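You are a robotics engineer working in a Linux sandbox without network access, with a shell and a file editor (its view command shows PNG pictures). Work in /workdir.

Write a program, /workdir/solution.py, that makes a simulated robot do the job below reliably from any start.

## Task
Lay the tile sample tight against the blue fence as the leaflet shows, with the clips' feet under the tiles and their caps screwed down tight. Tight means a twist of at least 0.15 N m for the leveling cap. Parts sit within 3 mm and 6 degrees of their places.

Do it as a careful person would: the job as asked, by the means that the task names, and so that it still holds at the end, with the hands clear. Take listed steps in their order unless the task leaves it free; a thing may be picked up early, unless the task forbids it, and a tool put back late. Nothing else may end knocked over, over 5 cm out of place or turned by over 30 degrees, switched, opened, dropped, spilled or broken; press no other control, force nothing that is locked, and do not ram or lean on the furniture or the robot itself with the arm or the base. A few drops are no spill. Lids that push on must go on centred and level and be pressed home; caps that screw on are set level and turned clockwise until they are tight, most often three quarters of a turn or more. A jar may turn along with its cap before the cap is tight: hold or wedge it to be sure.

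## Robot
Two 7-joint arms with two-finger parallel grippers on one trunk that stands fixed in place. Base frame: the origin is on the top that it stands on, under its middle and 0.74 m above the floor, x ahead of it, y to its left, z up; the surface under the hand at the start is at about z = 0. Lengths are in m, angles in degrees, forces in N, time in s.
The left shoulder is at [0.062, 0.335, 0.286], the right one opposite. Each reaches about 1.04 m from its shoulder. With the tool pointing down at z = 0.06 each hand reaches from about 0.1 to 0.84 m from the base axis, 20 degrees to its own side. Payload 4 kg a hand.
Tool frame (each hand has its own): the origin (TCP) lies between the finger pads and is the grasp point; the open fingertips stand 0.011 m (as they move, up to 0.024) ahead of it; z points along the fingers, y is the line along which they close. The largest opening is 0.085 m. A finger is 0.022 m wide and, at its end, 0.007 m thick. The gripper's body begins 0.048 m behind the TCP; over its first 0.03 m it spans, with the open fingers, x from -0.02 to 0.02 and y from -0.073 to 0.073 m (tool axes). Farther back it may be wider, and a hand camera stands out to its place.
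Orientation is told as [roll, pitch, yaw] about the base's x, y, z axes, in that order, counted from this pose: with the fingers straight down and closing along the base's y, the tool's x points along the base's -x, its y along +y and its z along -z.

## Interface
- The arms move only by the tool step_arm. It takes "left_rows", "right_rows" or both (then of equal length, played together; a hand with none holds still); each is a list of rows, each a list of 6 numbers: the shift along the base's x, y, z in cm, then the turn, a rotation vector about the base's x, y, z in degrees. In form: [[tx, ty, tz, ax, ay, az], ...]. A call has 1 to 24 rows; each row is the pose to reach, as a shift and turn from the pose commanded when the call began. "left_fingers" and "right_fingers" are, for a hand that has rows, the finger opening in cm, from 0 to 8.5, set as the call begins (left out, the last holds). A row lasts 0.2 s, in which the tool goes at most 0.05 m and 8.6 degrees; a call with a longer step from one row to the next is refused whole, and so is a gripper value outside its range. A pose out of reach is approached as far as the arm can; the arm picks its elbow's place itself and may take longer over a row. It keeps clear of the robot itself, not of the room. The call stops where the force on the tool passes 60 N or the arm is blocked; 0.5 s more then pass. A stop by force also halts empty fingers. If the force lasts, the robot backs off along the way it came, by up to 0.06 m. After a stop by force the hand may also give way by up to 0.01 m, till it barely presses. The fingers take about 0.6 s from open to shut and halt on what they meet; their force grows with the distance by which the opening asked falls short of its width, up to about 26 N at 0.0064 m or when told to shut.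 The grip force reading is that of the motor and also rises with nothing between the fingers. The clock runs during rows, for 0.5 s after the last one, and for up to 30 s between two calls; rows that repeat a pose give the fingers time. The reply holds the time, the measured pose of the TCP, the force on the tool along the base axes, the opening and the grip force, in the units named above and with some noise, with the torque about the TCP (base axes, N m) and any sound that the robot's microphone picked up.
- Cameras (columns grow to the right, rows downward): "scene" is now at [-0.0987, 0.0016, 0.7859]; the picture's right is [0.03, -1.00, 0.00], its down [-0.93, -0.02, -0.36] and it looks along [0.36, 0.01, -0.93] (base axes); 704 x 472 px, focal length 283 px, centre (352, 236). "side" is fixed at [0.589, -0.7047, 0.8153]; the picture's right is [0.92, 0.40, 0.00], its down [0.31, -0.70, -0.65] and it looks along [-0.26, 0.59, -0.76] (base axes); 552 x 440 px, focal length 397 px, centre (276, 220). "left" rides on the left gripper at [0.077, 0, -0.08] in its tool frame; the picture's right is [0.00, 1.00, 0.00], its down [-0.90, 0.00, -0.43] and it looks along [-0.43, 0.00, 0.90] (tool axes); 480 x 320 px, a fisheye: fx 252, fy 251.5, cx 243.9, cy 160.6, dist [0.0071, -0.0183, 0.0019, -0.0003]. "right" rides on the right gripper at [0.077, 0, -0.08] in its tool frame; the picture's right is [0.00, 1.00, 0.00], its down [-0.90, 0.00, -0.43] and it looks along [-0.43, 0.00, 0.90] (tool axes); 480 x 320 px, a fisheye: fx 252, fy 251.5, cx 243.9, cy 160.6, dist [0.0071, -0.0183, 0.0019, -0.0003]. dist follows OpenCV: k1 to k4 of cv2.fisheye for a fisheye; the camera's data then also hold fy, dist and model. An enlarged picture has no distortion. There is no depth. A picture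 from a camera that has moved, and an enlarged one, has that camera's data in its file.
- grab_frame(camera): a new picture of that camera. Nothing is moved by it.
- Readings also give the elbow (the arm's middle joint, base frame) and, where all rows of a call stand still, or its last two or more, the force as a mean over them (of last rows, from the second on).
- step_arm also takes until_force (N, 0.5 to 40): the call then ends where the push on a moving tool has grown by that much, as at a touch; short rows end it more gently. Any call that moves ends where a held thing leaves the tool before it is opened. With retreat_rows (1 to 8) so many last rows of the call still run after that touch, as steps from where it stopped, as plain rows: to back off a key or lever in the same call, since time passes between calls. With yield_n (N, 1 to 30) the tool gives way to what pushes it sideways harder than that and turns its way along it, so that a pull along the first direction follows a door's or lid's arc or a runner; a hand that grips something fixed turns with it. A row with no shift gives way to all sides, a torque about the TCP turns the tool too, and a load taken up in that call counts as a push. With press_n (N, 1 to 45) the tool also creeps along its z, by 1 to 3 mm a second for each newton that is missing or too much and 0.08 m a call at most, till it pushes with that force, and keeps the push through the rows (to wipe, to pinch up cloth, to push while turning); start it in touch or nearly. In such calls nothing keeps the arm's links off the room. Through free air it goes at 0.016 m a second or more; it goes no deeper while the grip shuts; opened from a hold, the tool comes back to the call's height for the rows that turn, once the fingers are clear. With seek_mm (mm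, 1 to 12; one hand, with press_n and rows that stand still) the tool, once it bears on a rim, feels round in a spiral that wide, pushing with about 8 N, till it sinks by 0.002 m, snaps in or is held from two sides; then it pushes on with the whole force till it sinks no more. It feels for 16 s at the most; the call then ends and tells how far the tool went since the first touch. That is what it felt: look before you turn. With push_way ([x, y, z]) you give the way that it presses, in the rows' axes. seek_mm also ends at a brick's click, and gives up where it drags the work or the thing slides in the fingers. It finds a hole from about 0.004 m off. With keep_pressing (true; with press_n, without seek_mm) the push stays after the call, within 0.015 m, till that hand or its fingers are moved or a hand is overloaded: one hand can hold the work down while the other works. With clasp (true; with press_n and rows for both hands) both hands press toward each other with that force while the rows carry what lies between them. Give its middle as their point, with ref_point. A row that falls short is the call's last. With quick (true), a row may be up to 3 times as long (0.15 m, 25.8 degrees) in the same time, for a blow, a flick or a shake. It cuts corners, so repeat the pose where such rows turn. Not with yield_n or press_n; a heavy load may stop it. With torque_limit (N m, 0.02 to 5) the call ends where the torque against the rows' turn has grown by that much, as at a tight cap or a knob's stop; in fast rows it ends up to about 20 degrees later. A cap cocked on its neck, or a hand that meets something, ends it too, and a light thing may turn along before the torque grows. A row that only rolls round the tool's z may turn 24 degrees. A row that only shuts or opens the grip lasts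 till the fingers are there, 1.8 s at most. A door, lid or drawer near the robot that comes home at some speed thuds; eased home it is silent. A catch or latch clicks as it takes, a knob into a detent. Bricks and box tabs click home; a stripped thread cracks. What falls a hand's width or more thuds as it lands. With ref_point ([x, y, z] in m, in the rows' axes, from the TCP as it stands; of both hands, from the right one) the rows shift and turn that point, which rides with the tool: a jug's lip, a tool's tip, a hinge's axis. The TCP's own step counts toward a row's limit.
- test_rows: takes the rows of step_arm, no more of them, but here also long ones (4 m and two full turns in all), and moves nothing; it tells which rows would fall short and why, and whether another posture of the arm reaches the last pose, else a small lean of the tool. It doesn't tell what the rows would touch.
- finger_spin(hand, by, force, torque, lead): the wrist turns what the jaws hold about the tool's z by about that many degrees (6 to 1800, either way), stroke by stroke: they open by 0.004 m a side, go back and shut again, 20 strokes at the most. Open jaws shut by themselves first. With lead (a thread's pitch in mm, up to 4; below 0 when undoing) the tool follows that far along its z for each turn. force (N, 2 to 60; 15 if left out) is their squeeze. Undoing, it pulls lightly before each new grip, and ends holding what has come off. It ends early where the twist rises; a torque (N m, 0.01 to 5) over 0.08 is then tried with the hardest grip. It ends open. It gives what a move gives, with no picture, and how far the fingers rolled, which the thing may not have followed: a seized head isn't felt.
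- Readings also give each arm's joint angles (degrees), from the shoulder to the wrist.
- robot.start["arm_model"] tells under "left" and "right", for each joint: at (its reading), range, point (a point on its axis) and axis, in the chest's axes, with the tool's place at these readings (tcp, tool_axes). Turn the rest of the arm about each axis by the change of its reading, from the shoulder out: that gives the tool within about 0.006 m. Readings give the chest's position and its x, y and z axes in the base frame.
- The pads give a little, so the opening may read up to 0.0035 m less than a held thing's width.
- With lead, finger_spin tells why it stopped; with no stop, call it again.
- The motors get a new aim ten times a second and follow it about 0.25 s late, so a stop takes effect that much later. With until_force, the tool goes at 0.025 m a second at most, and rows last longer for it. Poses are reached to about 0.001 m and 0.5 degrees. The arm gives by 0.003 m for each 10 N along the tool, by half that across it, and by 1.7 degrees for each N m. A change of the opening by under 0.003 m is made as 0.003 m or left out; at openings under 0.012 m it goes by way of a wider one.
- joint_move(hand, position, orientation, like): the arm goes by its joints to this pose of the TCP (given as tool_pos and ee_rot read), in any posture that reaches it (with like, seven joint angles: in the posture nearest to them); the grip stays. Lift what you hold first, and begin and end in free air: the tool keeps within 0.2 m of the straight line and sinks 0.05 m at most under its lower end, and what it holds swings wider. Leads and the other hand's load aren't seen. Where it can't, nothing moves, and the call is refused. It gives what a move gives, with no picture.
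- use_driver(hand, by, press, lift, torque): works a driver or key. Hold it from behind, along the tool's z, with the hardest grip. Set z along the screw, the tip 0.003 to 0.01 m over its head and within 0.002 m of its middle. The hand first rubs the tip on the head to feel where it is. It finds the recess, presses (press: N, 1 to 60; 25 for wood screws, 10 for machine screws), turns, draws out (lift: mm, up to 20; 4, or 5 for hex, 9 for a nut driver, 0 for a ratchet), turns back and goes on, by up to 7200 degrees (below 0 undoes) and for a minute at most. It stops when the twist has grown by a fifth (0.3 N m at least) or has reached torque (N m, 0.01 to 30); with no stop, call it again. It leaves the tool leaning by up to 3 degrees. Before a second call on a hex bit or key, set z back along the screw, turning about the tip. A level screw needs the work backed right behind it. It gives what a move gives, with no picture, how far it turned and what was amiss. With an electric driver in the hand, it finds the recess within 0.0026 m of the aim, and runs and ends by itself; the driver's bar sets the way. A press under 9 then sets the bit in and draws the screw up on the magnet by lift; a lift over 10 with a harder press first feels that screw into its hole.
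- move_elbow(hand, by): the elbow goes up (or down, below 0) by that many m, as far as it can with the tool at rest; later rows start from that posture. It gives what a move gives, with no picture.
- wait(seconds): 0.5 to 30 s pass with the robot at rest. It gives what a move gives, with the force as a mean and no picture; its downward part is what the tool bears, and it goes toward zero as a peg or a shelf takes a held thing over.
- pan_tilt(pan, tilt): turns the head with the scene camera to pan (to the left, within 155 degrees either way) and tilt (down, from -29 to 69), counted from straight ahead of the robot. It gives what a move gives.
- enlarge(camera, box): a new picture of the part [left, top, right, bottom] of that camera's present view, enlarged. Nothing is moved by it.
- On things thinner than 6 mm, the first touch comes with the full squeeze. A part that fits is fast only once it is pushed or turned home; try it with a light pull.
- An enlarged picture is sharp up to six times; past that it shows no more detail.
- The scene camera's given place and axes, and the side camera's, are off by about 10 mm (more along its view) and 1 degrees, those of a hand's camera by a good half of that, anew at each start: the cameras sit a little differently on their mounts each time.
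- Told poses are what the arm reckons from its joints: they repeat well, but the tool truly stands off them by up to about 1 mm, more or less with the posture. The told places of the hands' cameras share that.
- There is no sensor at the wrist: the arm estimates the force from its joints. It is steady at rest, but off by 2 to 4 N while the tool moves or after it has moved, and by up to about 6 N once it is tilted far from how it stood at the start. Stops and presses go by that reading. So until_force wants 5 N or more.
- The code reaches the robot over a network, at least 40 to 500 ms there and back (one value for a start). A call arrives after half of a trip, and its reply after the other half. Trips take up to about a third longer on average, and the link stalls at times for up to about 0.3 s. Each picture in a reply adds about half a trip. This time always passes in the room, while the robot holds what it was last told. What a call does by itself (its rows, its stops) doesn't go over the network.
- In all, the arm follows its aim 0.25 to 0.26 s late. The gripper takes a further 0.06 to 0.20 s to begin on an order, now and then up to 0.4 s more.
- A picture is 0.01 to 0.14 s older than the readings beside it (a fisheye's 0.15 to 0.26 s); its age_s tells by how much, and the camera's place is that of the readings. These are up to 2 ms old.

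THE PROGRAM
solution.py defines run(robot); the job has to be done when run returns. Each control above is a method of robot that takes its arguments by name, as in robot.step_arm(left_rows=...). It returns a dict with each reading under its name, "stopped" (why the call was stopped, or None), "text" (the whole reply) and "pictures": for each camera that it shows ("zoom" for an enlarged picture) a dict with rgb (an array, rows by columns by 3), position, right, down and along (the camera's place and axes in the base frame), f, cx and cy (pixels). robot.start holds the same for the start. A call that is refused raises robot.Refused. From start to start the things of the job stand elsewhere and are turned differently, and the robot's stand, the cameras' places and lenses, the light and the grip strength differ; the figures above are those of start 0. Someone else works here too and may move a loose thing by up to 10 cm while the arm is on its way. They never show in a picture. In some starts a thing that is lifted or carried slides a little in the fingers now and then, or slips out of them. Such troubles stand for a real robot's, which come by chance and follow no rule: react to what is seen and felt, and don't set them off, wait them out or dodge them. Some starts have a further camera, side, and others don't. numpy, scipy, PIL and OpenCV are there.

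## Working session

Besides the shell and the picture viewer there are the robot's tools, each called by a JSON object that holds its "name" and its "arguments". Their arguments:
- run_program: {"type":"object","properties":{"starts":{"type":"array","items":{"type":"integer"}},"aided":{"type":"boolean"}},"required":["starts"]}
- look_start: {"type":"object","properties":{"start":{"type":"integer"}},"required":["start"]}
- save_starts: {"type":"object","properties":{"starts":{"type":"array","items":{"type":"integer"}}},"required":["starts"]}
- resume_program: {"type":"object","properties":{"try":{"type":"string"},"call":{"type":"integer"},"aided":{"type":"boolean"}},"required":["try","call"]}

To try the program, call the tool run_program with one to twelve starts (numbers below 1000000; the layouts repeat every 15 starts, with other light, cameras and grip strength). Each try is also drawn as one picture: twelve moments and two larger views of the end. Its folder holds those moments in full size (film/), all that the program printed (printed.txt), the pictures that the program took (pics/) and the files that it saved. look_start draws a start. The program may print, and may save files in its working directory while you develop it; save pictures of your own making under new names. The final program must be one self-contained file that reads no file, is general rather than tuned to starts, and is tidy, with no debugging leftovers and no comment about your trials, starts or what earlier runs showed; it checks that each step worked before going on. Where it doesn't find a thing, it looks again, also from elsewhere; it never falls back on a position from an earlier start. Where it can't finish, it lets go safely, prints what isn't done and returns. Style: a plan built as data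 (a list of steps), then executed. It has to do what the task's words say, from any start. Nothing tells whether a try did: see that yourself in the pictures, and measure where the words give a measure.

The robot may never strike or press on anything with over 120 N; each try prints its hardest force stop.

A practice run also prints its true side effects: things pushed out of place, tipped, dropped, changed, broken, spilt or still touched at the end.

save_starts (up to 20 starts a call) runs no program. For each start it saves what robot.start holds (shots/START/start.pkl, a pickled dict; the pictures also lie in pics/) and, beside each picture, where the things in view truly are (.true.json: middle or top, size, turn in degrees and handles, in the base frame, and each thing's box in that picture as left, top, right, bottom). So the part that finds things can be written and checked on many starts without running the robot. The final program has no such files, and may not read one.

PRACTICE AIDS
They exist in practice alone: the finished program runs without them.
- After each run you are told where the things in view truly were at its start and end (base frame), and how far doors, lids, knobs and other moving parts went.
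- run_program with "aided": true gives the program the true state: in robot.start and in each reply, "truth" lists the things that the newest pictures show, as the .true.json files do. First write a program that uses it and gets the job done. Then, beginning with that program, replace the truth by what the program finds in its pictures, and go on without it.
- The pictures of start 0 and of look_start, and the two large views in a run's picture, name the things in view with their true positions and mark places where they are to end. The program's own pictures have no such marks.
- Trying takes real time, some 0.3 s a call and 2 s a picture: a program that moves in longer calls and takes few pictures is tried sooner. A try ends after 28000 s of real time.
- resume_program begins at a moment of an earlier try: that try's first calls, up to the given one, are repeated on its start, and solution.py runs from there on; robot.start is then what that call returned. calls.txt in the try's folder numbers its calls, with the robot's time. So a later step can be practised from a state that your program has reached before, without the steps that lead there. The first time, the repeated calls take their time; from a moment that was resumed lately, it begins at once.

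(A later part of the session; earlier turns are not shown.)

```bash
cd /workdir; cat src/10_geometry.py src/20_vision.py
```

```text
"""Lays the tile sample of the leaflet against the blue fence and screws the leveling caps tight.

Lengths are in metres, angles in degrees, and poses are 4 x 4 matrices in the robot's base frame.
The board's own frame has its origin on the table under the fence's inner corner, x pointing out
from the back fence and y along it. A part's frame has its origin in the middle of its underside.
"""
import collections
import contextlib
import copy
import functools
import itertools
from dataclasses import dataclass, replace

import cv2
import numpy as np
from scipy.optimize import least_squares
from scipy.spatial import cKDTree
from scipy.spatial.transform import Rotation


class Trouble(Exception):
    """A step can't be done."""


# ---------------------------------------------------------------------------------------- poses

def shift(x=0.0, y=0.0, z=0.0):
    pose = np.eye(4)
    pose[:3, 3] = x, y, z
    return pose


def turn(x=0.0, y=0.0, z=0.0):
    """The turn by a rotation vector."""
    pose = np.eye(4)
    pose[:3, :3] = Rotation.from_rotvec([x, y, z], degrees=True).as_matrix()
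    return pose


def turn_vector(pose):
    return Rotation.from_matrix(pose[:3, :3]).as_rotvec(degrees=True)


def flat(x, y, z=0.0, yaw=0.0):
    return shift(x, y, z) @ turn(z=yaw)


def placed(pose, position):
    """The same orientation at another position."""
    pose = pose.copy()
    pose[:3, 3] = position
    return pose


def apply(pose, points):
    return np.asarray(points, float) @ pose[:3, :3].T + pose[:3, 3]


def heading(pose):
    return np.degrees(np.arctan2(pose[1, 0], pose[0, 0]))


def lean(pose):
    """How far the pose's z axis is from the plumb line."""
    return np.degrees(np.arccos(min(1.0, abs(pose[2, 2]))))


def tipping(pose):
    """The level rotation vector that tips the plumb line onto the pose's z axis."""
    axis = np.cross([0, 0, 1], pose[:3, 2])
    return axis / max(np.linalg.norm(axis), 1e-9) * lean(pose)


def wrap(angle, period=360.0):
    return (angle + period / 2) % period - period / 2


def aligned(pose, period, yaw=0.0):
    """The pose turned by whole periods till its heading is nearest to `yaw`."""
    return pose @ turn(z=yaw - heading(pose) + wrap(heading(pose) - yaw, period))


def apart(a, b):
    """Distance of two poses seen from above."""
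    return np.linalg.norm(a[:2, 3] - b[:2, 3])


inv = np.linalg.inv
UP = np.array([0.0, 0.0, 1.0])
DOWN = np.diag([-1.0, 1.0, -1.0, 1.0])      # the tool pointing down, closing along y


# --------------------------------------------------------------------------------------- shapes

def box(xs, ys, zs):
    return np.array(list(itertools.product(xs, ys, zs)), float)


def corners(bounds):
    return box(*np.transpose(bounds))


def lathe(*rings, sides=24):
    """The corners of a round body, from (radius, height) pairs."""
    a = np.arange(sides) * 2 * np.pi / sides
    return np.vstack([np.c_[r * np.cos(a), r * np.sin(a), np.full(sides, z)] for r, z in rings])


def spread(low, high, step):
    return np.linspace(low, high, int(np.ceil((high - low) / step - 1e-6)) + 1)


def filled(xs, ys, zs, step):
    """Points that fill a box."""
    return box(*(spread(low, high, step) for low, high in (xs, ys, zs)))


def post(radius, low, high, step):
    """Points on an upright cylinder."""
    sides = max(8, int(2 * np.pi * radius / step))
    return lathe(*((radius, z) for z in spread(low, high, step)), sides=sides)


@dataclass(eq=False)
class Kind:
    """What the parts of one kind have in common."""
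    name: str
    colour: str
    size: tuple             # extent along its x, y and z
    pieces: list            # convex bodies whose outline shows in its colour
    cloud: np.ndarray       # points on it, to keep the hand clear of it
    width: float            # what the fingers read when they hold it
    opening: float          # how far the fingers open to take it
    grip_height: float      # where the middle of the pads should lie
    collar: float           # the fingertips stay above this height
    period: float           # the turn about z after which it looks the same
    veiled: tuple = ()      # (low corner, high corner) of a region that other things hide

    @property
    def is_tile(self):
        return self.name.endswith("tile")

    @property
    def middle(self):
        return np.array([0.0, 0.0, self.size[2] / 2])

    @property
    def bounds(self):
        x, y, z = self.size
        return np.array([[-x / 2, -y / 2, 0.0], [x / 2, y / 2, z]])

    @property
    def hull(self):
        return corners(self.bounds) if self.is_tile else np.vstack(self.pieces)

    def grounded(self, pose):
        """The pose at the height where the part just touches the table."""
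        return shift(z=-apply(pose, self.hull)[:, 2].min()) @ pose


def tile_kind(colour, length, glazed):
    xs, ys = (-0.025, 0.025), (-length / 2, length / 2)
    glaze = box((-0.0249, 0.0249), (-glazed / 2, glazed / 2), [0.010])
    return Kind(colour + " tile", colour, (0.05, length, 0.010), [glaze],
                filled(xs, ys, (0.002, 0.010), 0.009), 0.0496, 0.068, 0.005, 0.0015, 180)


GREEN = tile_kind("green", 0.125, 0.122)        # spacer lugs stand out at its ends
CREAM = tile_kind("cream", 0.250, 0.2496)
CLIP = Kind("clip", "yellow", (0.036, 0.022, 0.046),
            [box((-0.018, 0.018), (-0.0111, 0.0111), (0.0, 0.0023)),
             box((-0.001, 0.001), (-0.009, 0.009), (0.002, 0.014)),
             lathe((0.005, 0.014), (0.005, 0.043), (0.0035, 0.046))],
            np.vstack([filled((-0.018, 0.018), (-0.011, 0.011), (0.002, 0.002), 0.008),
                       post(0.005, 0.008, 0.046, 0.007)]),
            0.0097, 0.034, 0.036, 0.016, 180)
CAP = Kind("cap", "red", (0.036, 0.036, 0.028),
           [lathe((0.018, 0.0), (0.018, 0.0035), (0.013, 0.008)),
            lathe((0.0127, 0.007), (0.0127, 0.027), (0.0118, 0.028))],
           np.vstack([post(0.018, 0.004, 0.004, 0.007), post(0.0135, 0.007, 0.028, 0.007)]),
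           0.0263, 0.048, 0.022, 0.0105, 15)
KINDS = (GREEN, CREAM, CLIP, CAP)

# What shows of a clip between two tiles, and of one with a tile on one side only.
STEM = replace(CLIP, pieces=CLIP.pieces[2:], veiled=((-1, -1, -1), (1, 1, 0.016)))
HALF_CLIP = replace(CLIP, pieces=[box((0.0, 0.018), (-0.0111, 0.0111), (0.0, 0.0023)), CLIP.pieces[2]],
                    veiled=((-1, -1, -1), (0.009, 1, 0.016)))


@dataclass(eq=False)
class Part:
    kind: Kind
    pose: np.ndarray
    drift: np.ndarray = None        # its velocity, if it is still rolling or creeping on
    time: float = 0.0               # the moment at which it then has this pose

    def advance(self, time):
        """Moves the pose on, or back, to that moment."""
        if self.drift is not None:
            self.pose, self.time = shift(*self.drift * (time - self.time)) @ self.pose, time

    @property
    def middle(self):
        return apply(self.pose, self.kind.middle)

    @property
    def cloud(self):
        return apply(self.pose, self.kind.cloud)

    @property
    def bodies(self):
        """Convex bodies that cover it."""
        kind = self.kind
        return [apply(self.pose, b[::max(1, len(b) // 24)]) for b in ([kind.hull] if kind.is_tile else kind.pieces)]

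    @property
    def stands(self):
        """Whether it stands upright on the table itself."""
        return self.pose[2, 2] > 0.9999 and abs(self.pose[2, 3]) < 0.0001


# The board, in its own frame.
BED_TOP, RIB_TOP, FENCE_TOP, TILE_TOP = 0.012, 0.0155, 0.0223, 0.0255
BED = ((-0.020, 0.200), (-0.020, 0.275))
FENCES = [((-0.020, 0.0), (-0.020, 0.275)), ((0.0, 0.200), (-0.020, 0.0))]
SCREWS = np.array([[-0.010, 0.245, FENCE_TOP], [-0.010, 0.025, FENCE_TOP],
                   [0.0375, -0.010, FENCE_TOP], [0.1775, -0.010, FENCE_TOP]])
BOARD_MIDDLE = np.array([0.090, 0.1275, RIB_TOP])


@dataclass(frozen=True)
class Place:
    """Where a part belongs, in the board's frame."""
    kind: Kind
    x: float
    y: float
    z: float

    @property
    def pose(self):
        return shift(self.x, self.y, self.z)


# The sample as the leaflet shows it, in the order of laying.
ROWS, JOINTS, CHANNELS = (0.025, 0.077, 0.129), (0.051, 0.103), (0.0625, 0.1875)
FIRST_ROW, LAST_ROW = ([Place(GREEN, x, y, RIB_TOP) for y in CHANNELS] for x in ROWS[::2])
MIDDLE_ROW = [Place(CREAM, ROWS[1], 0.125, RIB_TOP)]
FIRST_CLIPS, LAST_CLIPS = ([Place(CLIP, x, y, BED_TOP) for y in CHANNELS] for x in JOINTS)
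CAPS = [Place(CAP, x, y, TILE_TOP) for x in JOINTS for y in CHANNELS]
PLACES = FIRST_ROW + FIRST_CLIPS + MIDDLE_ROW + LAST_CLIPS + LAST_ROW + CAPS
NEEDED = collections.Counter(place.kind for place in PLACES)
THREAD_START = 0.035        # the height of a cap's underside where its thread takes
PITCH = 0.0025

# The leaflet, in a frame under the middle of its lower edge, with x pointing out from its face.
LEAFLET_WIDTH, LEAFLET_HEIGHT, LEAFLET_LEAN, LEAFLET_DEPTH = 0.42, 0.265, 0.137, 0.193
LEAFLET_HULL = np.vstack([box((0.0, -LEAFLET_DEPTH), (-0.21, 0.21), [0.0]),
                          box([-LEAFLET_LEAN], (-0.21, 0.21), [LEAFLET_HEIGHT])])


def fingertip(gap):
    """How far the fingertips stand ahead of the tool's origin at this opening."""
    return np.interp(gap, [0.0, 0.012, 0.030, 0.050, 0.070, 0.085],
                     [0.0240, 0.0242, 0.0236, 0.0208, 0.0162, 0.0110])


def hand_boxes(gap):
    """The hand in its tool frame, as (low corner, high corner) pairs.

    The fingers and the palm, which the hand's camera sees, come first."""
    h, t = gap / 2, fingertip(gap)
    finger = [((-0.011, h, t - 0.038), (0.011, h + 0.007, t)),
              ((-0.008, h, t - 0.033), (0.008, h + 0.014, t - 0.007)),
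              ((-0.014, h, t - 0.045), (0.014, h + 0.024, t - 0.032)),
              ((-0.019, h, t - 0.058), (0.019, h + 0.032, t - 0.044)),
              ((-0.019, min(h, 0.02), -0.100), (0.019, 0.066 + 0.2 * h, t - 0.060))]
    mirrored = [((low[0], -high[1], low[2]), (high[0], -low[1], high[2])) for low, high in finger]
    body = [((-0.020, -0.040, -0.080), (0.020, 0.040, -0.049)),
            ((-0.038, -0.040, -0.130), (0.038, 0.040, -0.070)),
            ((-0.055, -0.020, -0.122), (0.097, 0.020, -0.080)),
            ((-0.045, -0.047, -0.172), (0.080, 0.047, -0.128))]
    return np.array(finger + mirrored + body)


BOXES_IN_SIGHT = 11


# --------------------------------------------------------------------------------------- vision

USUAL_TABLE_COLOUR = np.array([119.0, 105.0, 83.0])


def ramp(value, low, high):
    return np.clip((value - low) / (high - low), 0, 1).astype(np.float32)


def core(tint):
    """Blur spreads a strong tint. This is one where it has about half of its strength nearby, or more."""
    return ramp(tint / np.maximum(cv2.dilate(tint, np.ones((5, 5), np.uint8)), 1e-3), 0.2, 0.6)


def nudge(change, about):
    """The small motion [x, y, z, rotation vector] about a point."""
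    return shift(*(about + change[:3])) @ turn(*change[3:]) @ shift(*-np.asarray(about))


class View:
    """A picture and the camera that took it. The camera sits on a carrier, a hand or the head."""

    def __init__(self, picture, carrier, told=None, time=0.0):
        self.rgb = picture["rgb"].astype(np.float32)
        self.carrier = carrier
        self.time = time - picture.get("age_s", 0.0)
        self.told = self.told_pose(picture) if told is None else told
        self.focal = np.array([picture["f"], picture.get("fy", picture["f"])], float)
        self.centre = np.array([picture["cx"], picture["cy"]], float) - 0.5
        self.dist = picture.get("dist")
        self.clear = np.ones(self.rgb.shape[:2], np.float32)
        self.set_table_colour(USUAL_TABLE_COLOUR)
        self.correct(np.eye(4))

    @staticmethod
    def told_pose(picture):
        pose = shift(*picture["position"])
        u, _, v = np.linalg.svd(np.array([picture["right"], picture["down"], picture["along"]]).T)
        pose[:3, :3] = u @ v
        return pose

    def set_table_colour(self, colour):
        self.table_colour, self.maps = colour, {}
        return colour

    def correct(self, mount):
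        """Allows for the camera's error of mounting, a small motion in the carrier's frame."""
        self.pose = self.carrier @ mount @ inv(self.carrier) @ self.told
        self.origin = self.pose[:3, 3]
        return self

    def bend(self, angle):
        return 1 + sum(k * angle ** (2 * i + 2) for i, k in enumerate(self.dist))

    def project(self, points):
        local = (np.asarray(points, float) - self.origin) @ self.pose[:3, :3]
        if self.dist is None:
            return local[..., :2] / np.maximum(local[..., 2:], 1e-3) * self.focal + self.centre
        radius = np.maximum(np.linalg.norm(local[..., :2], axis=-1, keepdims=True), 1e-9)
        angle = np.minimum(np.arctan2(radius, local[..., 2:]), 1.5)
        return local[..., :2] * angle * self.bend(angle) / radius * self.focal + self.centre

    def on_plane(self, pixels, z):
        """Where the rays through these pixels meet the height z."""
        m = (np.asarray(pixels, float) - self.centre) / self.focal
        depth = np.ones(m.shape[:-1] + (1,))
        if self.dist is not None:
            angle = radius = np.maximum(np.linalg.norm(m, axis=-1, keepdims=True), 1e-9)
            for _ in range(6):
                angle = radius / self.bend(angle)
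            m, depth = m * np.sin(angle) / radius, np.cos(angle)
        rays = np.concatenate([m, depth], -1) @ self.pose[:3, :3].T
        return self.origin + rays * (z - self.origin[2]) / np.minimum(rays[..., 2:], -1e-3)

    def frame(self, point, half):
        """A box inside the picture that reaches `half` pixels round a point, if it can."""
        size = np.array(self.rgb.shape[1::-1])
        half = np.minimum(half, size / 2)
        middle = np.clip(self.project(point), half, size - half)
        return np.r_[middle - half, middle + half].round().astype(int).tolist()

    def read(self, image, pixels):
        """The image's values at these pixels; zero outside the picture."""
        shape = pixels.shape[:-1]
        grid = np.clip(pixels, -9, 9000).astype(np.float32).reshape(-1, shape[-1], 2)
        if len(grid) > 30000:
            grid = grid.reshape(shape[0], -1, 2)
        values = cv2.remap(image, grid[..., 0], grid[..., 1], cv2.INTER_LINEAR)
        return values.reshape(shape + image.shape[2:])

    def silhouette(self, bodies, grow=0):
        """The mask of the pixels that these convex bodies cover."""
        mask = np.zeros(self.clear.shape, np.uint8)
        for body in bodies:
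            a, b = np.triu_indices(len(body))
            mix = np.linspace(0, 1, 7)[:, None, None]
            points = (mix * body[a] + (1 - mix) * body[b]).reshape(-1, 3)
            points = points[(points - self.origin) @ self.pose[:3, 2] > 0.01]
            if len(points) > 2:
                pixels = np.clip(self.project(points), -5000, 5000).round().astype(np.int32)
                cv2.fillConvexPoly(mask, cv2.convexHull(pixels), 1)
< truncated lines 389-550 >
...f the outline in sight that lies on an edge
    in_sight: float = 0.0       # share of the outline that is in sight

    @property
    def good(self):
        return self.agreement > 0.6 and self.in_sight > 0.4


def fit(views, kind, pose, freedoms=ON_A_LEVEL, doubt=0.008):
    """Moves a part's model till its outline lies on the edges in the pictures.

    Each row of `freedoms` is a motion that the part may have made, at its usual size, about its
    middle and in the base's axes. `doubt` is how far off the outline may be at first."""
    middle = apply(pose, kind.middle)
    amounts = np.zeros(len(freedoms))
    spacing = 0.005 if kind.is_tile else 0.0015

    def moved(values):
        return nudge(values @ freedoms, middle) @ pose

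    result = Fit(pose)
    for reach in np.geomspace(doubt, min(doubt, 0.0012), 6):
        now = moved(amounts)
        rates, misses, close, seen, ends = [], [], [], [], []
        for view in views:
            size = view.scale(middle)
            points, normals = outline(view, kind.pieces, now, spacing)
            if kind.veiled:
                shown = ((points < kind.veiled[0]) | (points > kind.veiled[1])).any(1)
                points, normals = points[shown], normals[shown]
            pixels = view.project(apply(now, points))
            offsets, found, visible = find_edges(view, kind, pixels, normals, max(2, round(reach / size)))
            unit = max(1.0, 0.00025 / size)
            rate = [((view.project(apply(moved(amounts + 0.01 * e), points)) - pixels) * normals).sum(1)
                    for e in np.eye(len(amounts))]
            rates.append(np.transpose(rate)[found] * 100 / unit)
            misses.append(offsets[found] / unit)
            close.append((found & (abs(offsets) < max(1.3, 0.0008 / size)))[visible])
            seen.append(visible)
            ends.append(np.trunc(points[visible, 1] / kind.pieces[0][:, 1].max() * 1.001))
        rates, misses = np.vstack(rates), np.concatenate(misses)
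        if len(misses) < 8:
            return Fit(now)
        step = np.zeros(len(amounts))
        for _ in range(8):
            left = misses - rates @ step
            weights = 0.3 / (1 + (left / max(0.5, np.median(abs(left)))) ** 2)
            step = np.linalg.solve((rates.T * weights) @ rates + np.eye(len(step)),
                                   (rates.T * weights) @ misses - amounts)
        amounts = amounts + step
        close, ends = np.concatenate(close), np.concatenate(ends)
        result = Fit(moved(amounts), close.sum() / max(1, len(close)), np.concatenate(seen).mean())
        if kind.is_tile and not any(close[ends == end].sum() > max(3, 0.6 * (ends == end).sum()) for end in (-1, 1)):
            result.agreement = 0.0      # the long sides alone don't tell where a tile is
    return result


class Patch:
    """The largest patch of a kind's colour that a picture shows near a point."""

    WAYS = lathe((1.0, 0.0), sides=12)[:, :2].T

    def __init__(self, view, kind, point):
        self.view, self.scale = view, view.scale(point)
        mask = (view.likeness(kind.colour) * view.clear > 0.5).astype(np.uint8)
        distance = cv2.distanceTransform(1 - mask, cv2.DIST_L2, 3) * self.scale
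        self.distance = np.minimum(distance, np.where(view.clear > 0.5, 0.03, 0.002)).astype(np.float32)
        labels = cv2.connectedComponents(cv2.morphologyEx(mask, cv2.MORPH_OPEN, np.ones((3, 3), np.uint8)))[1]
        pixels, labels = np.argwhere(labels)[:, ::-1], labels[labels > 0]
        near = np.linalg.norm(pixels - view.project(point), axis=1) * self.scale < 0.025 + kind.size[1] / 4
        own = pixels[labels == np.bincount(labels[near], minlength=1).argmax()]
        self.extent = (own @ self.WAYS).max(0, initial=-np.inf)

    def mismatch(self, bodies):
        """For each set of points, how far it strays from the colour and falls short of covering the patch."""
        pixels = self.view.project(bodies)
        astray = self.view.read(self.distance - 0.002, pixels).mean(1) + 0.002
        return astray + np.maximum(0, self.extent - (pixels @ self.WAYS).max(1)).mean(1) * self.scale / 2


def locate(views, kind, point, climbers=200):
    """Fits a part that lies near a point, in any way, to pictures from several sides.

    Many poses wander toward where they match its patch of colour; the best are fitted to the edges."""
    def mismatch(turns, middles):
        points = (body - kind.middle) @ turns.as_matrix().transpose(0, 2, 1) + middles[:, None]
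        return sum(patch.mismatch(points) for patch in patches) + np.maximum(0, -points[..., 2].min(1) - 0.002)

    def checked(pose):
        """Each picture may be off a little by itself."""
        fits = [fit([view], kind, pose, ANY_WAY[:3] / 8, doubt=0.002) for view in views]
        return Fit(pose, np.mean([f.agreement for f in fits]), np.mean([f.in_sight for f in fits]))

    random, patches = np.random.default_rng(0), [Patch(view, kind, point) for view in views]
    inner = filled(*np.transpose(kind.pieces[0][[0, -1]]), 0.025) if kind.is_tile else kind.cloud[::3]
    body = np.vstack([inner] + [piece[::1 + 2 * (len(piece) > 8)] for piece in kind.pieces])
    turns = Rotation.from_rotvec(random.uniform(-np.pi, np.pi, (climbers, 3)) * (UP if kind.is_tile else 1))
    middles = point + random.normal(0, kind.size[1] / 5, (climbers, 3)) * [1, 1, 0.1]
    best = mismatch(turns, middles)
    for size in np.geomspace(1, 0.05, 150):
        steps = random.normal(0, size, (2, climbers, 3)) * (random.random((2, climbers, 3)) < 0.5)
        new_turns = Rotation.from_rotvec(steps[0] * (0.2 if kind.is_tile else 0.7)) * turns
        new_middles = middles + steps[1] * 0.012
        new = mismatch(new_turns, new_middles)
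        turns = Rotation.from_quat(np.where((new < best)[:, None], new_turns.as_quat(), turns.as_quat()))
        middles, best = np.where((new < best)[:, None], new_middles, middles), np.minimum(new, best)
    poses = []
    for i in np.argsort(best)[:climbers // 3]:
        pose = shift(*middles[i]) @ turn(*turns[i].as_rotvec(degrees=True)) @ shift(*-kind.middle)
        if len(poses) < 5 and all(cKDTree(apply(p, body)).query(apply(pose, body))[0].max() > 0.008 for p in poses):
            poses.append(pose)
    fits = [checked(fit(views, kind, pose, ANY_WAY, doubt=0.004).pose) for pose in poses]
    fits += [] if kind.is_tile else [checked(fit(views, kind, find_lying(views[0], kind, point).pose).pose)]
    return max(fits, key=lambda f: f.agreement * f.in_sight)


def colour_share(view, part):
    """The share of the part's silhouette that shows its colour."""
    mask = view.silhouette(part.bodies) * view.clear
    return (view.likeness(part.kind.colour) * mask).sum() / max(1.0, mask.sum())


def find_board(view):
    """The board's rough pose from its L of blue fences, or None."""
    top = TopView(view, (0.3, 0.0), 0.75, FENCE_TOP, cell=0.005)
    about_middle = [tuple(np.subtract(r, m) for r, m in zip(fence, BOARD_MIDDLE)) for fence in FENCES]
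    for x, y, yaw in top.match("blue", about_middle, np.arange(0, 360, 3), 0.6):
        return flat(x, y, 0, yaw) @ shift(*-BOARD_MIDDLE[:2])
    return None


def find_screws(view, board):
    """The fence's white screws in a picture, as (index, pixel) pairs."""
    blue = (view.likeness("blue") > 0.5).astype(np.uint8)
    contours, nesting = cv2.findContours(blue, cv2.RETR_CCOMP, cv2.CHAIN_APPROX_NONE)
    spots = []
    for contour, links in zip(contours, nesting[0] if contours else []):
        if links[3] < 0 or len(contour) < 8:
            continue
        across = np.ptp(view.on_plane(contour[:, 0], FENCE_TOP), axis=0)[:2]
        mask = cv2.drawContours(np.zeros_like(blue), [contour], -1, 1, -1)
        red = view.rgb[..., 0]
        low = np.median(red[cv2.dilate(mask, np.ones((5, 5), np.uint8)) > mask])
        high = red[mask > 0].max()
        if across.min() > 0.004 and across.max() < 0.018 and high > low + 35:
            moments = cv2.moments(mask * np.clip((red - low) / (high - low) - 0.2, 0, 0.6))
            spots.append([moments["m10"] / moments["m00"], moments["m01"] / moments["m00"]])
    if not spots:
        return []
    errors = view.on_plane(spots, FENCE_TOP)[:, None, :2] - apply(board, SCREWS)[:, :2]
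    near = errors[np.linalg.norm(errors, axis=-1) < (0.05 if len(spots) > 1 else 0.012)]
    groups = [np.argwhere(np.linalg.norm(errors - e, axis=-1) < 0.016) for e in near]
    best = max(groups, key=len, default=[])
    return [(screw, np.array(spots[spot])) for spot, screw in best] if len(best) >= min(2, len(spots)) else []


def solve_mount(sightings, board, pivot, board_is_known=False):
    """A camera's error of mounting and the board's pose, from (view, screws) pairs.

    Returns them and the typical miss, in metres on the board."""
    usual = np.array([0.007] * 3 + [0.8] * 3 + [0.03, 0.03, 3.0]) * np.r_[[1] * 6, [not board_is_known] * 3]

    def unpack(x):
        x = x * usual
        return nudge(x[:6], pivot), board @ flat(x[6], x[7], 0, x[8])

    def misses(x):
        mount, pose = unpack(x)
        screws = apply(pose, SCREWS)
        return np.concatenate([(view.correct(mount).on_plane(pixel, FENCE_TOP) - screws[i])[:2]
                               for view, found in sightings for i, pixel in found])

    x = least_squares(lambda x: np.r_[misses(x) / 0.0004, x / 2], np.zeros(9), loss="soft_l1").x
    return (*unpack(x), np.median(abs(misses(x))))


def table_colour(views, board):
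    """The table's colour as one camera shows it, from a band around the board."""
    band = filled((-0.02, 0.28), (-0.10, 0.36), (0, 0), 0.01)
    band = apply(board, band[(band[:, 0] > 0.24) | (abs(band[:, 1] - BOARD_MIDDLE[1]) > 0.19)])
    colours = np.vstack([v.read(v.rgb * v.clear[..., None], v.project(band)) for v in views])
    colours = colours[(colours[:, 0] > colours[:, 1]) & (colours[:, 1] > 1.08 * colours[:, 2])]
    return np.median(colours, axis=0) if len(colours) > 30 else views[0].table_colour


def find_table(view, board):
    """The corners of the part of the table that the picture shows."""
    middle = apply(board, BOARD_MIDDLE)
    top = TopView(view, middle, 0.9, 0.0, cell=0.008)
    mask = cv2.morphologyEx((top.draw("table") > 0.5).astype(np.uint8), cv2.MORPH_OPEN, np.ones((6, 6)))
    _, labels, stats, _ = cv2.connectedComponentsWithStats(mask)
    large = 1 + np.flatnonzero(stats[1:, cv2.CC_STAT_AREA] > 0.25 * stats[1:, cv2.CC_STAT_AREA].max(initial=0))
    points = np.vstack([top.point(np.argwhere(np.isin(labels, large))[:, ::-1]), middle[:2]])
    return cv2.convexHull(points.astype(np.float32))[:, 0]


def find_leaflet(view, board):
    """The leaflet's pose: where the table shows just outside its outline and not inside it."""
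    def border(margin):
        up = np.linspace(0.05, 0.5, 10)
        sides = [np.c_[-LEAFLET_LEAN * up, np.full(10, s * (LEAFLET_WIDTH / 2 + margin)), LEAFLET_HEIGHT * up]
                 for s in (-1, 1)]
        return np.vstack(sides + [box([margin], np.linspace(-0.2, 0.2, 20), [0.0])])

    places = apply(board, filled((-0.25, -0.02), (-0.15, 0.40), (0, 0), 0.006))
    best = (-np.inf, None)
    for yaw in heading(board) + np.arange(-45, 46, 1.5):
        outer, inner = (view.read(view.likeness("table"),
                                  view.project(places[:, None] + apply(turn(z=yaw), border(m)))).mean(1)
                        for m in (0.007, -0.007))
        score = outer - inner
        if score.max() > best[0]:
            best = (score.max(), flat(*places[score.argmax()], yaw))
    return best[1]


def guess_tiles(view, kind, middle, half):
    top = TopView(view, middle, half, kind.size[2])
    rectangle = tuple((-s / 2, s / 2) for s in kind.size[:2])
    found = top.match(kind.colour, [rectangle], np.arange(0, 180, 5), 0.5)
    return [[flat(x, y, 0, yaw)] for x, y, yaw in itertools.islice(found, 6)]


def colour_spots(view, kind, z):
    """Yields the middle, taken to be at the height z, and the area of each patch of a kind's colour."""
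    mask = (view.likeness(kind.colour) * view.clear > 0.5).astype(np.uint8)
    mask = cv2.morphologyEx(mask, cv2.MORPH_OPEN if kind.is_tile else cv2.MORPH_CLOSE, np.ones((3, 3), np.uint8))
    _, _, stats, middles = cv2.connectedComponentsWithStats(mask)
    for area, pixel in zip(stats[1:, cv2.CC_STAT_AREA], middles[1:]):
        point = view.on_plane(pixel, z)
        yield point, area * view.scale(point) ** 2


def guess_small_parts(view, kind):
    return [[flat(*point[:2], 0, yaw) for yaw in np.arange(0, kind.period, 30)]
            for point, area in colour_spots(view, kind, 0.011) if 0.0003 < area < 0.003]


def find_lying(view, kind, point):
    """Fits a clip or cap that lies on its side on the table, near a point."""
    def on_spot(pose):
        pixels = np.argwhere(view.silhouette(Part(kind, pose).bodies))[:, ::-1]
        return shift(*spot - view.on_plane(pixels.mean(0), spot[2])) @ pose if len(pixels) else pose

    spot = min((spot for spot, area in colour_spots(view, kind, 0.008) if area > 0.0002),
               key=lambda spot: np.linalg.norm(spot - point), default=point)
    fits = []
    for about in np.eye(3)[:2]:
        side = min((kind.grounded(turn(*about * angle) @ shift(*-kind.middle)) for angle in range(90, 115)),
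                   key=lambda pose: apply(pose, kind.middle)[2])
        fits += [fit([view], kind, on_spot(flat(*spot[:2], 0, yaw) @ side), doubt=0.005) for yaw in range(0, 360, 15)]
    return max(fits, key=lambda f: f.agreement * f.in_sight * colour_share(view, Part(kind, f.pose)) ** 2)


def stands_on_table(view, part):
    """Whether the table shows around the part."""
    body = [apply(part.pose, corners(part.kind.bounds))]
    ring = (view.silhouette(body, round(0.016 / view.scale(part.middle))) - view.silhouette(body, 1)) * view.clear
    return (view.likeness("table") * ring).sum() > 0.25 * ring.sum()


def is_gone(view, part):
    """Whether the bare table shows where the part was."""
    pixels = view.project(part.cloud)
    return (view.read(view.likeness("table") * view.clear, pixels) > 0.5).mean() > 0.7


def find_parts(view, middle, half, known):
    """The parts that stand on the table within `half` of a point."""
    parts = []
    for kind in KINDS:
        guesses = guess_tiles(view, kind, middle, half + 0.1) if kind.is_tile else guess_small_parts(view, kind)
        guesses += [[part.pose] for part in known if part.kind is kind]
        for poses in guesses:
            if (np.linalg.norm(poses[0][:2, 3] - middle[:2]) > half
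                    or any(p.kind is kind and apart(p.pose, poses[0]) < 0.02 for p in parts)):
                continue
            best = max((fit([view], kind, pose) for pose in poses), key=lambda f: f.agreement)
            part = Part(kind, best.pose)
            if best.good and colour_share(view, part) > 0.45 and stands_on_table(view, part):
                parts.append(part)
    return parts
```

```bash
cd /workdir; sed -n 95,270p src/20_vision.py
```

```text
        mask = np.zeros(self.clear.shape, np.uint8)
        for body in bodies:
            a, b = np.triu_indices(len(body))
            mix = np.linspace(0, 1, 7)[:, None, None]
            points = (mix * body[a] + (1 - mix) * body[b]).reshape(-1, 3)
            points = points[(points - self.origin) @ self.pose[:3, 2] > 0.01]
            if len(points) > 2:
                pixels = np.clip(self.project(points), -5000, 5000).round().astype(np.int32)
                cv2.fillConvexPoly(mask, cv2.convexHull(pixels), 1)
        return cv2.dilate(mask, np.ones((2 * grow + 1,) * 2, np.uint8))

    def hide(self, bodies, grow=2):
        """Leaves out of all measurements what lies behind these bodies."""
        self.clear = self.clear * (1 - self.silhouette(bodies, grow))
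        return self

    def scale(self, point):
        """The size of a pixel at this point."""
        return np.linalg.norm(point - self.origin) / self.focal[0]

    def without(self, parts):
        """The same picture with these parts left out of all measurements."""
        view = copy.copy(self)
        for part in parts:
            view.hide(part.bodies, int(np.ceil(0.003 / self.scale(part.middle))))
        return view

    def likeness(self, colour):
        """How much each pixel has this colour, from 0 to 1, judged against the table's colour."""
        if not self.maps:
            smooth = cv2.GaussianBlur(self.rgb, (0, 0), 0.7)
            r, g, b = np.moveaxis(smooth / self.table_colour + 0.04, -1, 0)
            total, red, yellow = r + g + b, r - np.maximum(g, b), np.minimum(r, g) - b
            warm, cool = np.log(r / g), np.log(b / g)
            lit = ramp(total, 0.55, 0.8)
            self.maps = {
                "red": ramp(red / total, 0.05, 0.14),
                "yellow": ramp(yellow / total, 0.04, 0.13),
                "green": ramp(-warm, 0.12, 0.20) * ramp(-cool, -0.36, -0.28) * lit,
                "blue": ramp(cool - warm, 0.55, 0.80) * ramp(cool, 0.33, 0.45),
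                "cream": (ramp(total, 3.3, 3.9) * ramp(cool, 0.04, 0.10) * ramp(-cool, -0.34, -0.27)
                          * ramp(warm, -0.22, -0.15)),
                "table": ramp(-abs(warm), -0.09, -0.05) * ramp(-abs(cool), -0.13, -0.08) * lit}
            self.maps["sharp red"] = self.maps["red"] * core(red)
            self.maps["sharp yellow"] = self.maps["yellow"] * core(yellow)
        return self.maps[colour]


class TopView:
    """A square of a level plane, drawn as seen from straight above."""

    def __init__(self, view, middle, half, z, cell=0.004):
        self.view, self.cell = view, cell
        self.corner = np.asarray(middle[:2]) - half
        steps = np.arange(int(2 * half / cell)) * cell
        x, y = np.meshgrid(self.corner[0] + steps, self.corner[1] + steps)
        self.pixels = view.project(np.dstack([x, y, np.full_like(x, z)]))
        self.clear = view.read(view.clear, self.pixels)

    def draw(self, colour):
        return self.view.read(self.view.likeness(colour), self.pixels) * self.clear

    def point(self, cell):
        return self.corner + np.asarray(cell) * self.cell

    def stencil(self, rectangles, yaw, half, grow=0.0):
        """The (x range, y range) rectangles, turned about the middle of a square image."""
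        n = int(half / self.cell)
        image = np.zeros((2 * n + 1,) * 2, np.uint8)
        for xs, ys in rectangles:
            points = box((xs[0] - grow, xs[1] + grow), (ys[0] - grow, ys[1] + grow), [0])
            cells = apply(turn(z=yaw), points[[0, 1, 3, 2]])[:, :2] / self.cell + n
            cv2.fillConvexPoly(image, (cells * 16).round().astype(np.int32), 1, shift=4)
        return image.astype(np.float32)

    def match(self, colour, rectangles, yaws, least):
        """Yields, the best first, the (x, y, yaw) where the rectangles have that colour and
        their surroundings don't."""
        image = self.draw(colour)
        half = max(np.hypot(x, y) for xs, ys in rectangles for x in xs for y in ys) + 0.03

        def mean(kernel):
            kernel = kernel / kernel.sum()
            seen = cv2.filter2D(self.clear, -1, kernel, borderType=cv2.BORDER_CONSTANT)
            total = cv2.filter2D(image, -1, kernel, borderType=cv2.BORDER_CONSTANT)
            return total / np.maximum(seen, 0.6)

        best, best_yaw = np.zeros_like(image), np.zeros_like(image)
        for yaw in yaws if image.sum() > 50 else []:
            inner, near, far = (self.stencil(rectangles, yaw, half, g) for g in (-0.003, 0.002, 0.014))
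            score = mean(inner) - mean(far - near)
            best_yaw[score > best] = yaw
            best = np.maximum(best, score)
        while best.max() > least:
            row, column = np.unravel_index(best.argmax(), best.shape)
            yaw = best_yaw[row, column]
            yield (*self.point([column, row]), yaw)
            taken = self.stencil(rectangles, yaw, half, 0.02)
            rows, columns = np.nonzero(taken)
            best[np.clip(rows + row - len(taken) // 2, 0, len(best) - 1),
                 np.clip(columns + column - len(taken) // 2, 0, len(best) - 1)] = 0


def outline(view, pieces, pose, spacing):
    """Points on the outline of convex pieces, in their own frame, and its normals in the picture."""
    toward = apply(pose, np.vstack(pieces).mean(0)) - view.origin
    aim = Rotation.align_vectors([[0, 0, 1]], [toward])[0].as_matrix()

    def flatten(points):
        local = (apply(pose, points) - view.origin) @ aim.T
        return (local[:, :2] / np.maximum(local[:, 2:], 1e-3)).astype(np.float32)

    rims = [p[cv2.convexHull(flatten(p) * 1000, returnPoints=False)[:, 0]] for p in pieces]
    points, ahead = [], []
    for rim in rims:
        ends = np.roll(rim, -1, 0)
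        lengths = np.linalg.norm(ends - rim, axis=1)
        marks = np.arange(spacing / 2, lengths.sum(), spacing)
        edge = np.searchsorted(np.cumsum(lengths), marks)
        way = (ends - rim)[edge] / lengths[edge, None]
        samples = ends[edge] - way * (np.cumsum(lengths)[edge] - marks)[:, None]
        free = np.ones(len(samples), bool)
        for other in (r for r in rims if r is not rim):
            a = flatten(other)
            side, offset = np.roll(a, -1, 0) - a, flatten(samples)[:, None] - a
            free &= (side[:, 0] * offset[..., 1] - side[:, 1] * offset[..., 0]).min(1) < 0
        points.append(samples[free])
        ahead.append(samples[free] + way[free] * 1e-4)
    points, ahead = np.vstack(points), np.vstack(ahead)
    tangents = view.project(apply(pose, ahead)) - view.project(apply(pose, points))
    tangents /= np.maximum(np.linalg.norm(tangents, axis=1, keepdims=True), 1e-9)
    return points, tangents[:, ::-1] * [1, -1]


def find_edges(view, kind, pixels, normals, reach):
    """Looks for the part's edge along each normal, up to `reach` pixels either way.

    Returns the offsets, which points have an edge, and which could be seen at all."""
    steps = np.arange(-reach - 1.5, reach + 1.6, 0.5)
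    lines = pixels[:, None] + steps[None, :, None] * normals[:, None]
    clear = view.read(view.clear, lines) > 0.99
    if kind.is_tile:
        # The glaze is even, so its edge is the first marked change on the way out.
        profile = np.log(view.read(view.rgb, lines) + 25)
        profile = cv2.GaussianBlur(profile, (7, 1), 1.2)
        change = profile[:, 4:] - profile[:, :-4]
        grey = change.mean(-1, keepdims=True)
        slope = np.linalg.norm(2.5 * (change - grey) + 0.6 * grey, axis=-1) * clear[:, 4:]
        strong = slope >= np.maximum(0.07, 0.35 * slope.max(1, keepdims=True))
        strong &= np.maximum.accumulate(view.read(view.likeness(kind.colour), lines), axis=1)[:, :-4] > 0.3
    else:
        profile = cv2.GaussianBlur(view.read(view.likeness("sharp " + kind.colour), lines), (5, 1), 0.8)
        slope = (profile[:, :-4] - profile[:, 4:]) * clear[:, 4:]
        rank = slope * np.exp(-0.5 * (steps[2:-2] / (reach + 1)) ** 2)
        strong = (slope > 0.25) & (rank >= 0.85 * rank.max(1, keepdims=True))
    peak = strong[:, 1:-1] & (slope[:, 1:-1] >= slope[:, :-2]) & (slope[:, 1:-1] > slope[:, 2:])
    at, row = peak.argmax(1) + 1, np.arange(len(pixels))
    before, top, after = (slope[row, at + d] for d in (-1, 0, 1))
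    offsets = steps[at + 2] + 0.25 * (before - after) / np.minimum(before - 2 * top + after, -1e-6)
    seen = clear[:, len(steps) // 2 - 3:len(steps) // 2 + 4].all(1)
    return offsets, peak.any(1) & clear[row, at] & clear[row, np.minimum(at + 6, len(steps) - 1)], seen


ON_A_LEVEL = np.diag([0.01, 0.01, 0.0, 0.0, 0.0, 15.0])[[0, 1, 5]]
ANY_WAY = np.diag([0.005, 0.005, 0.005, 10.0, 10.0, 10.0])


@dataclass
class Fit:
    pose: np.ndarray
    agreement: float = 0.0      # share of the outline in sight that lies on an edge
    in_sight: float = 0.0       # share of the outline that is in sight

    @property
    def good(self):
        return self.agreement > 0.6 and self.in_sight > 0.4
```

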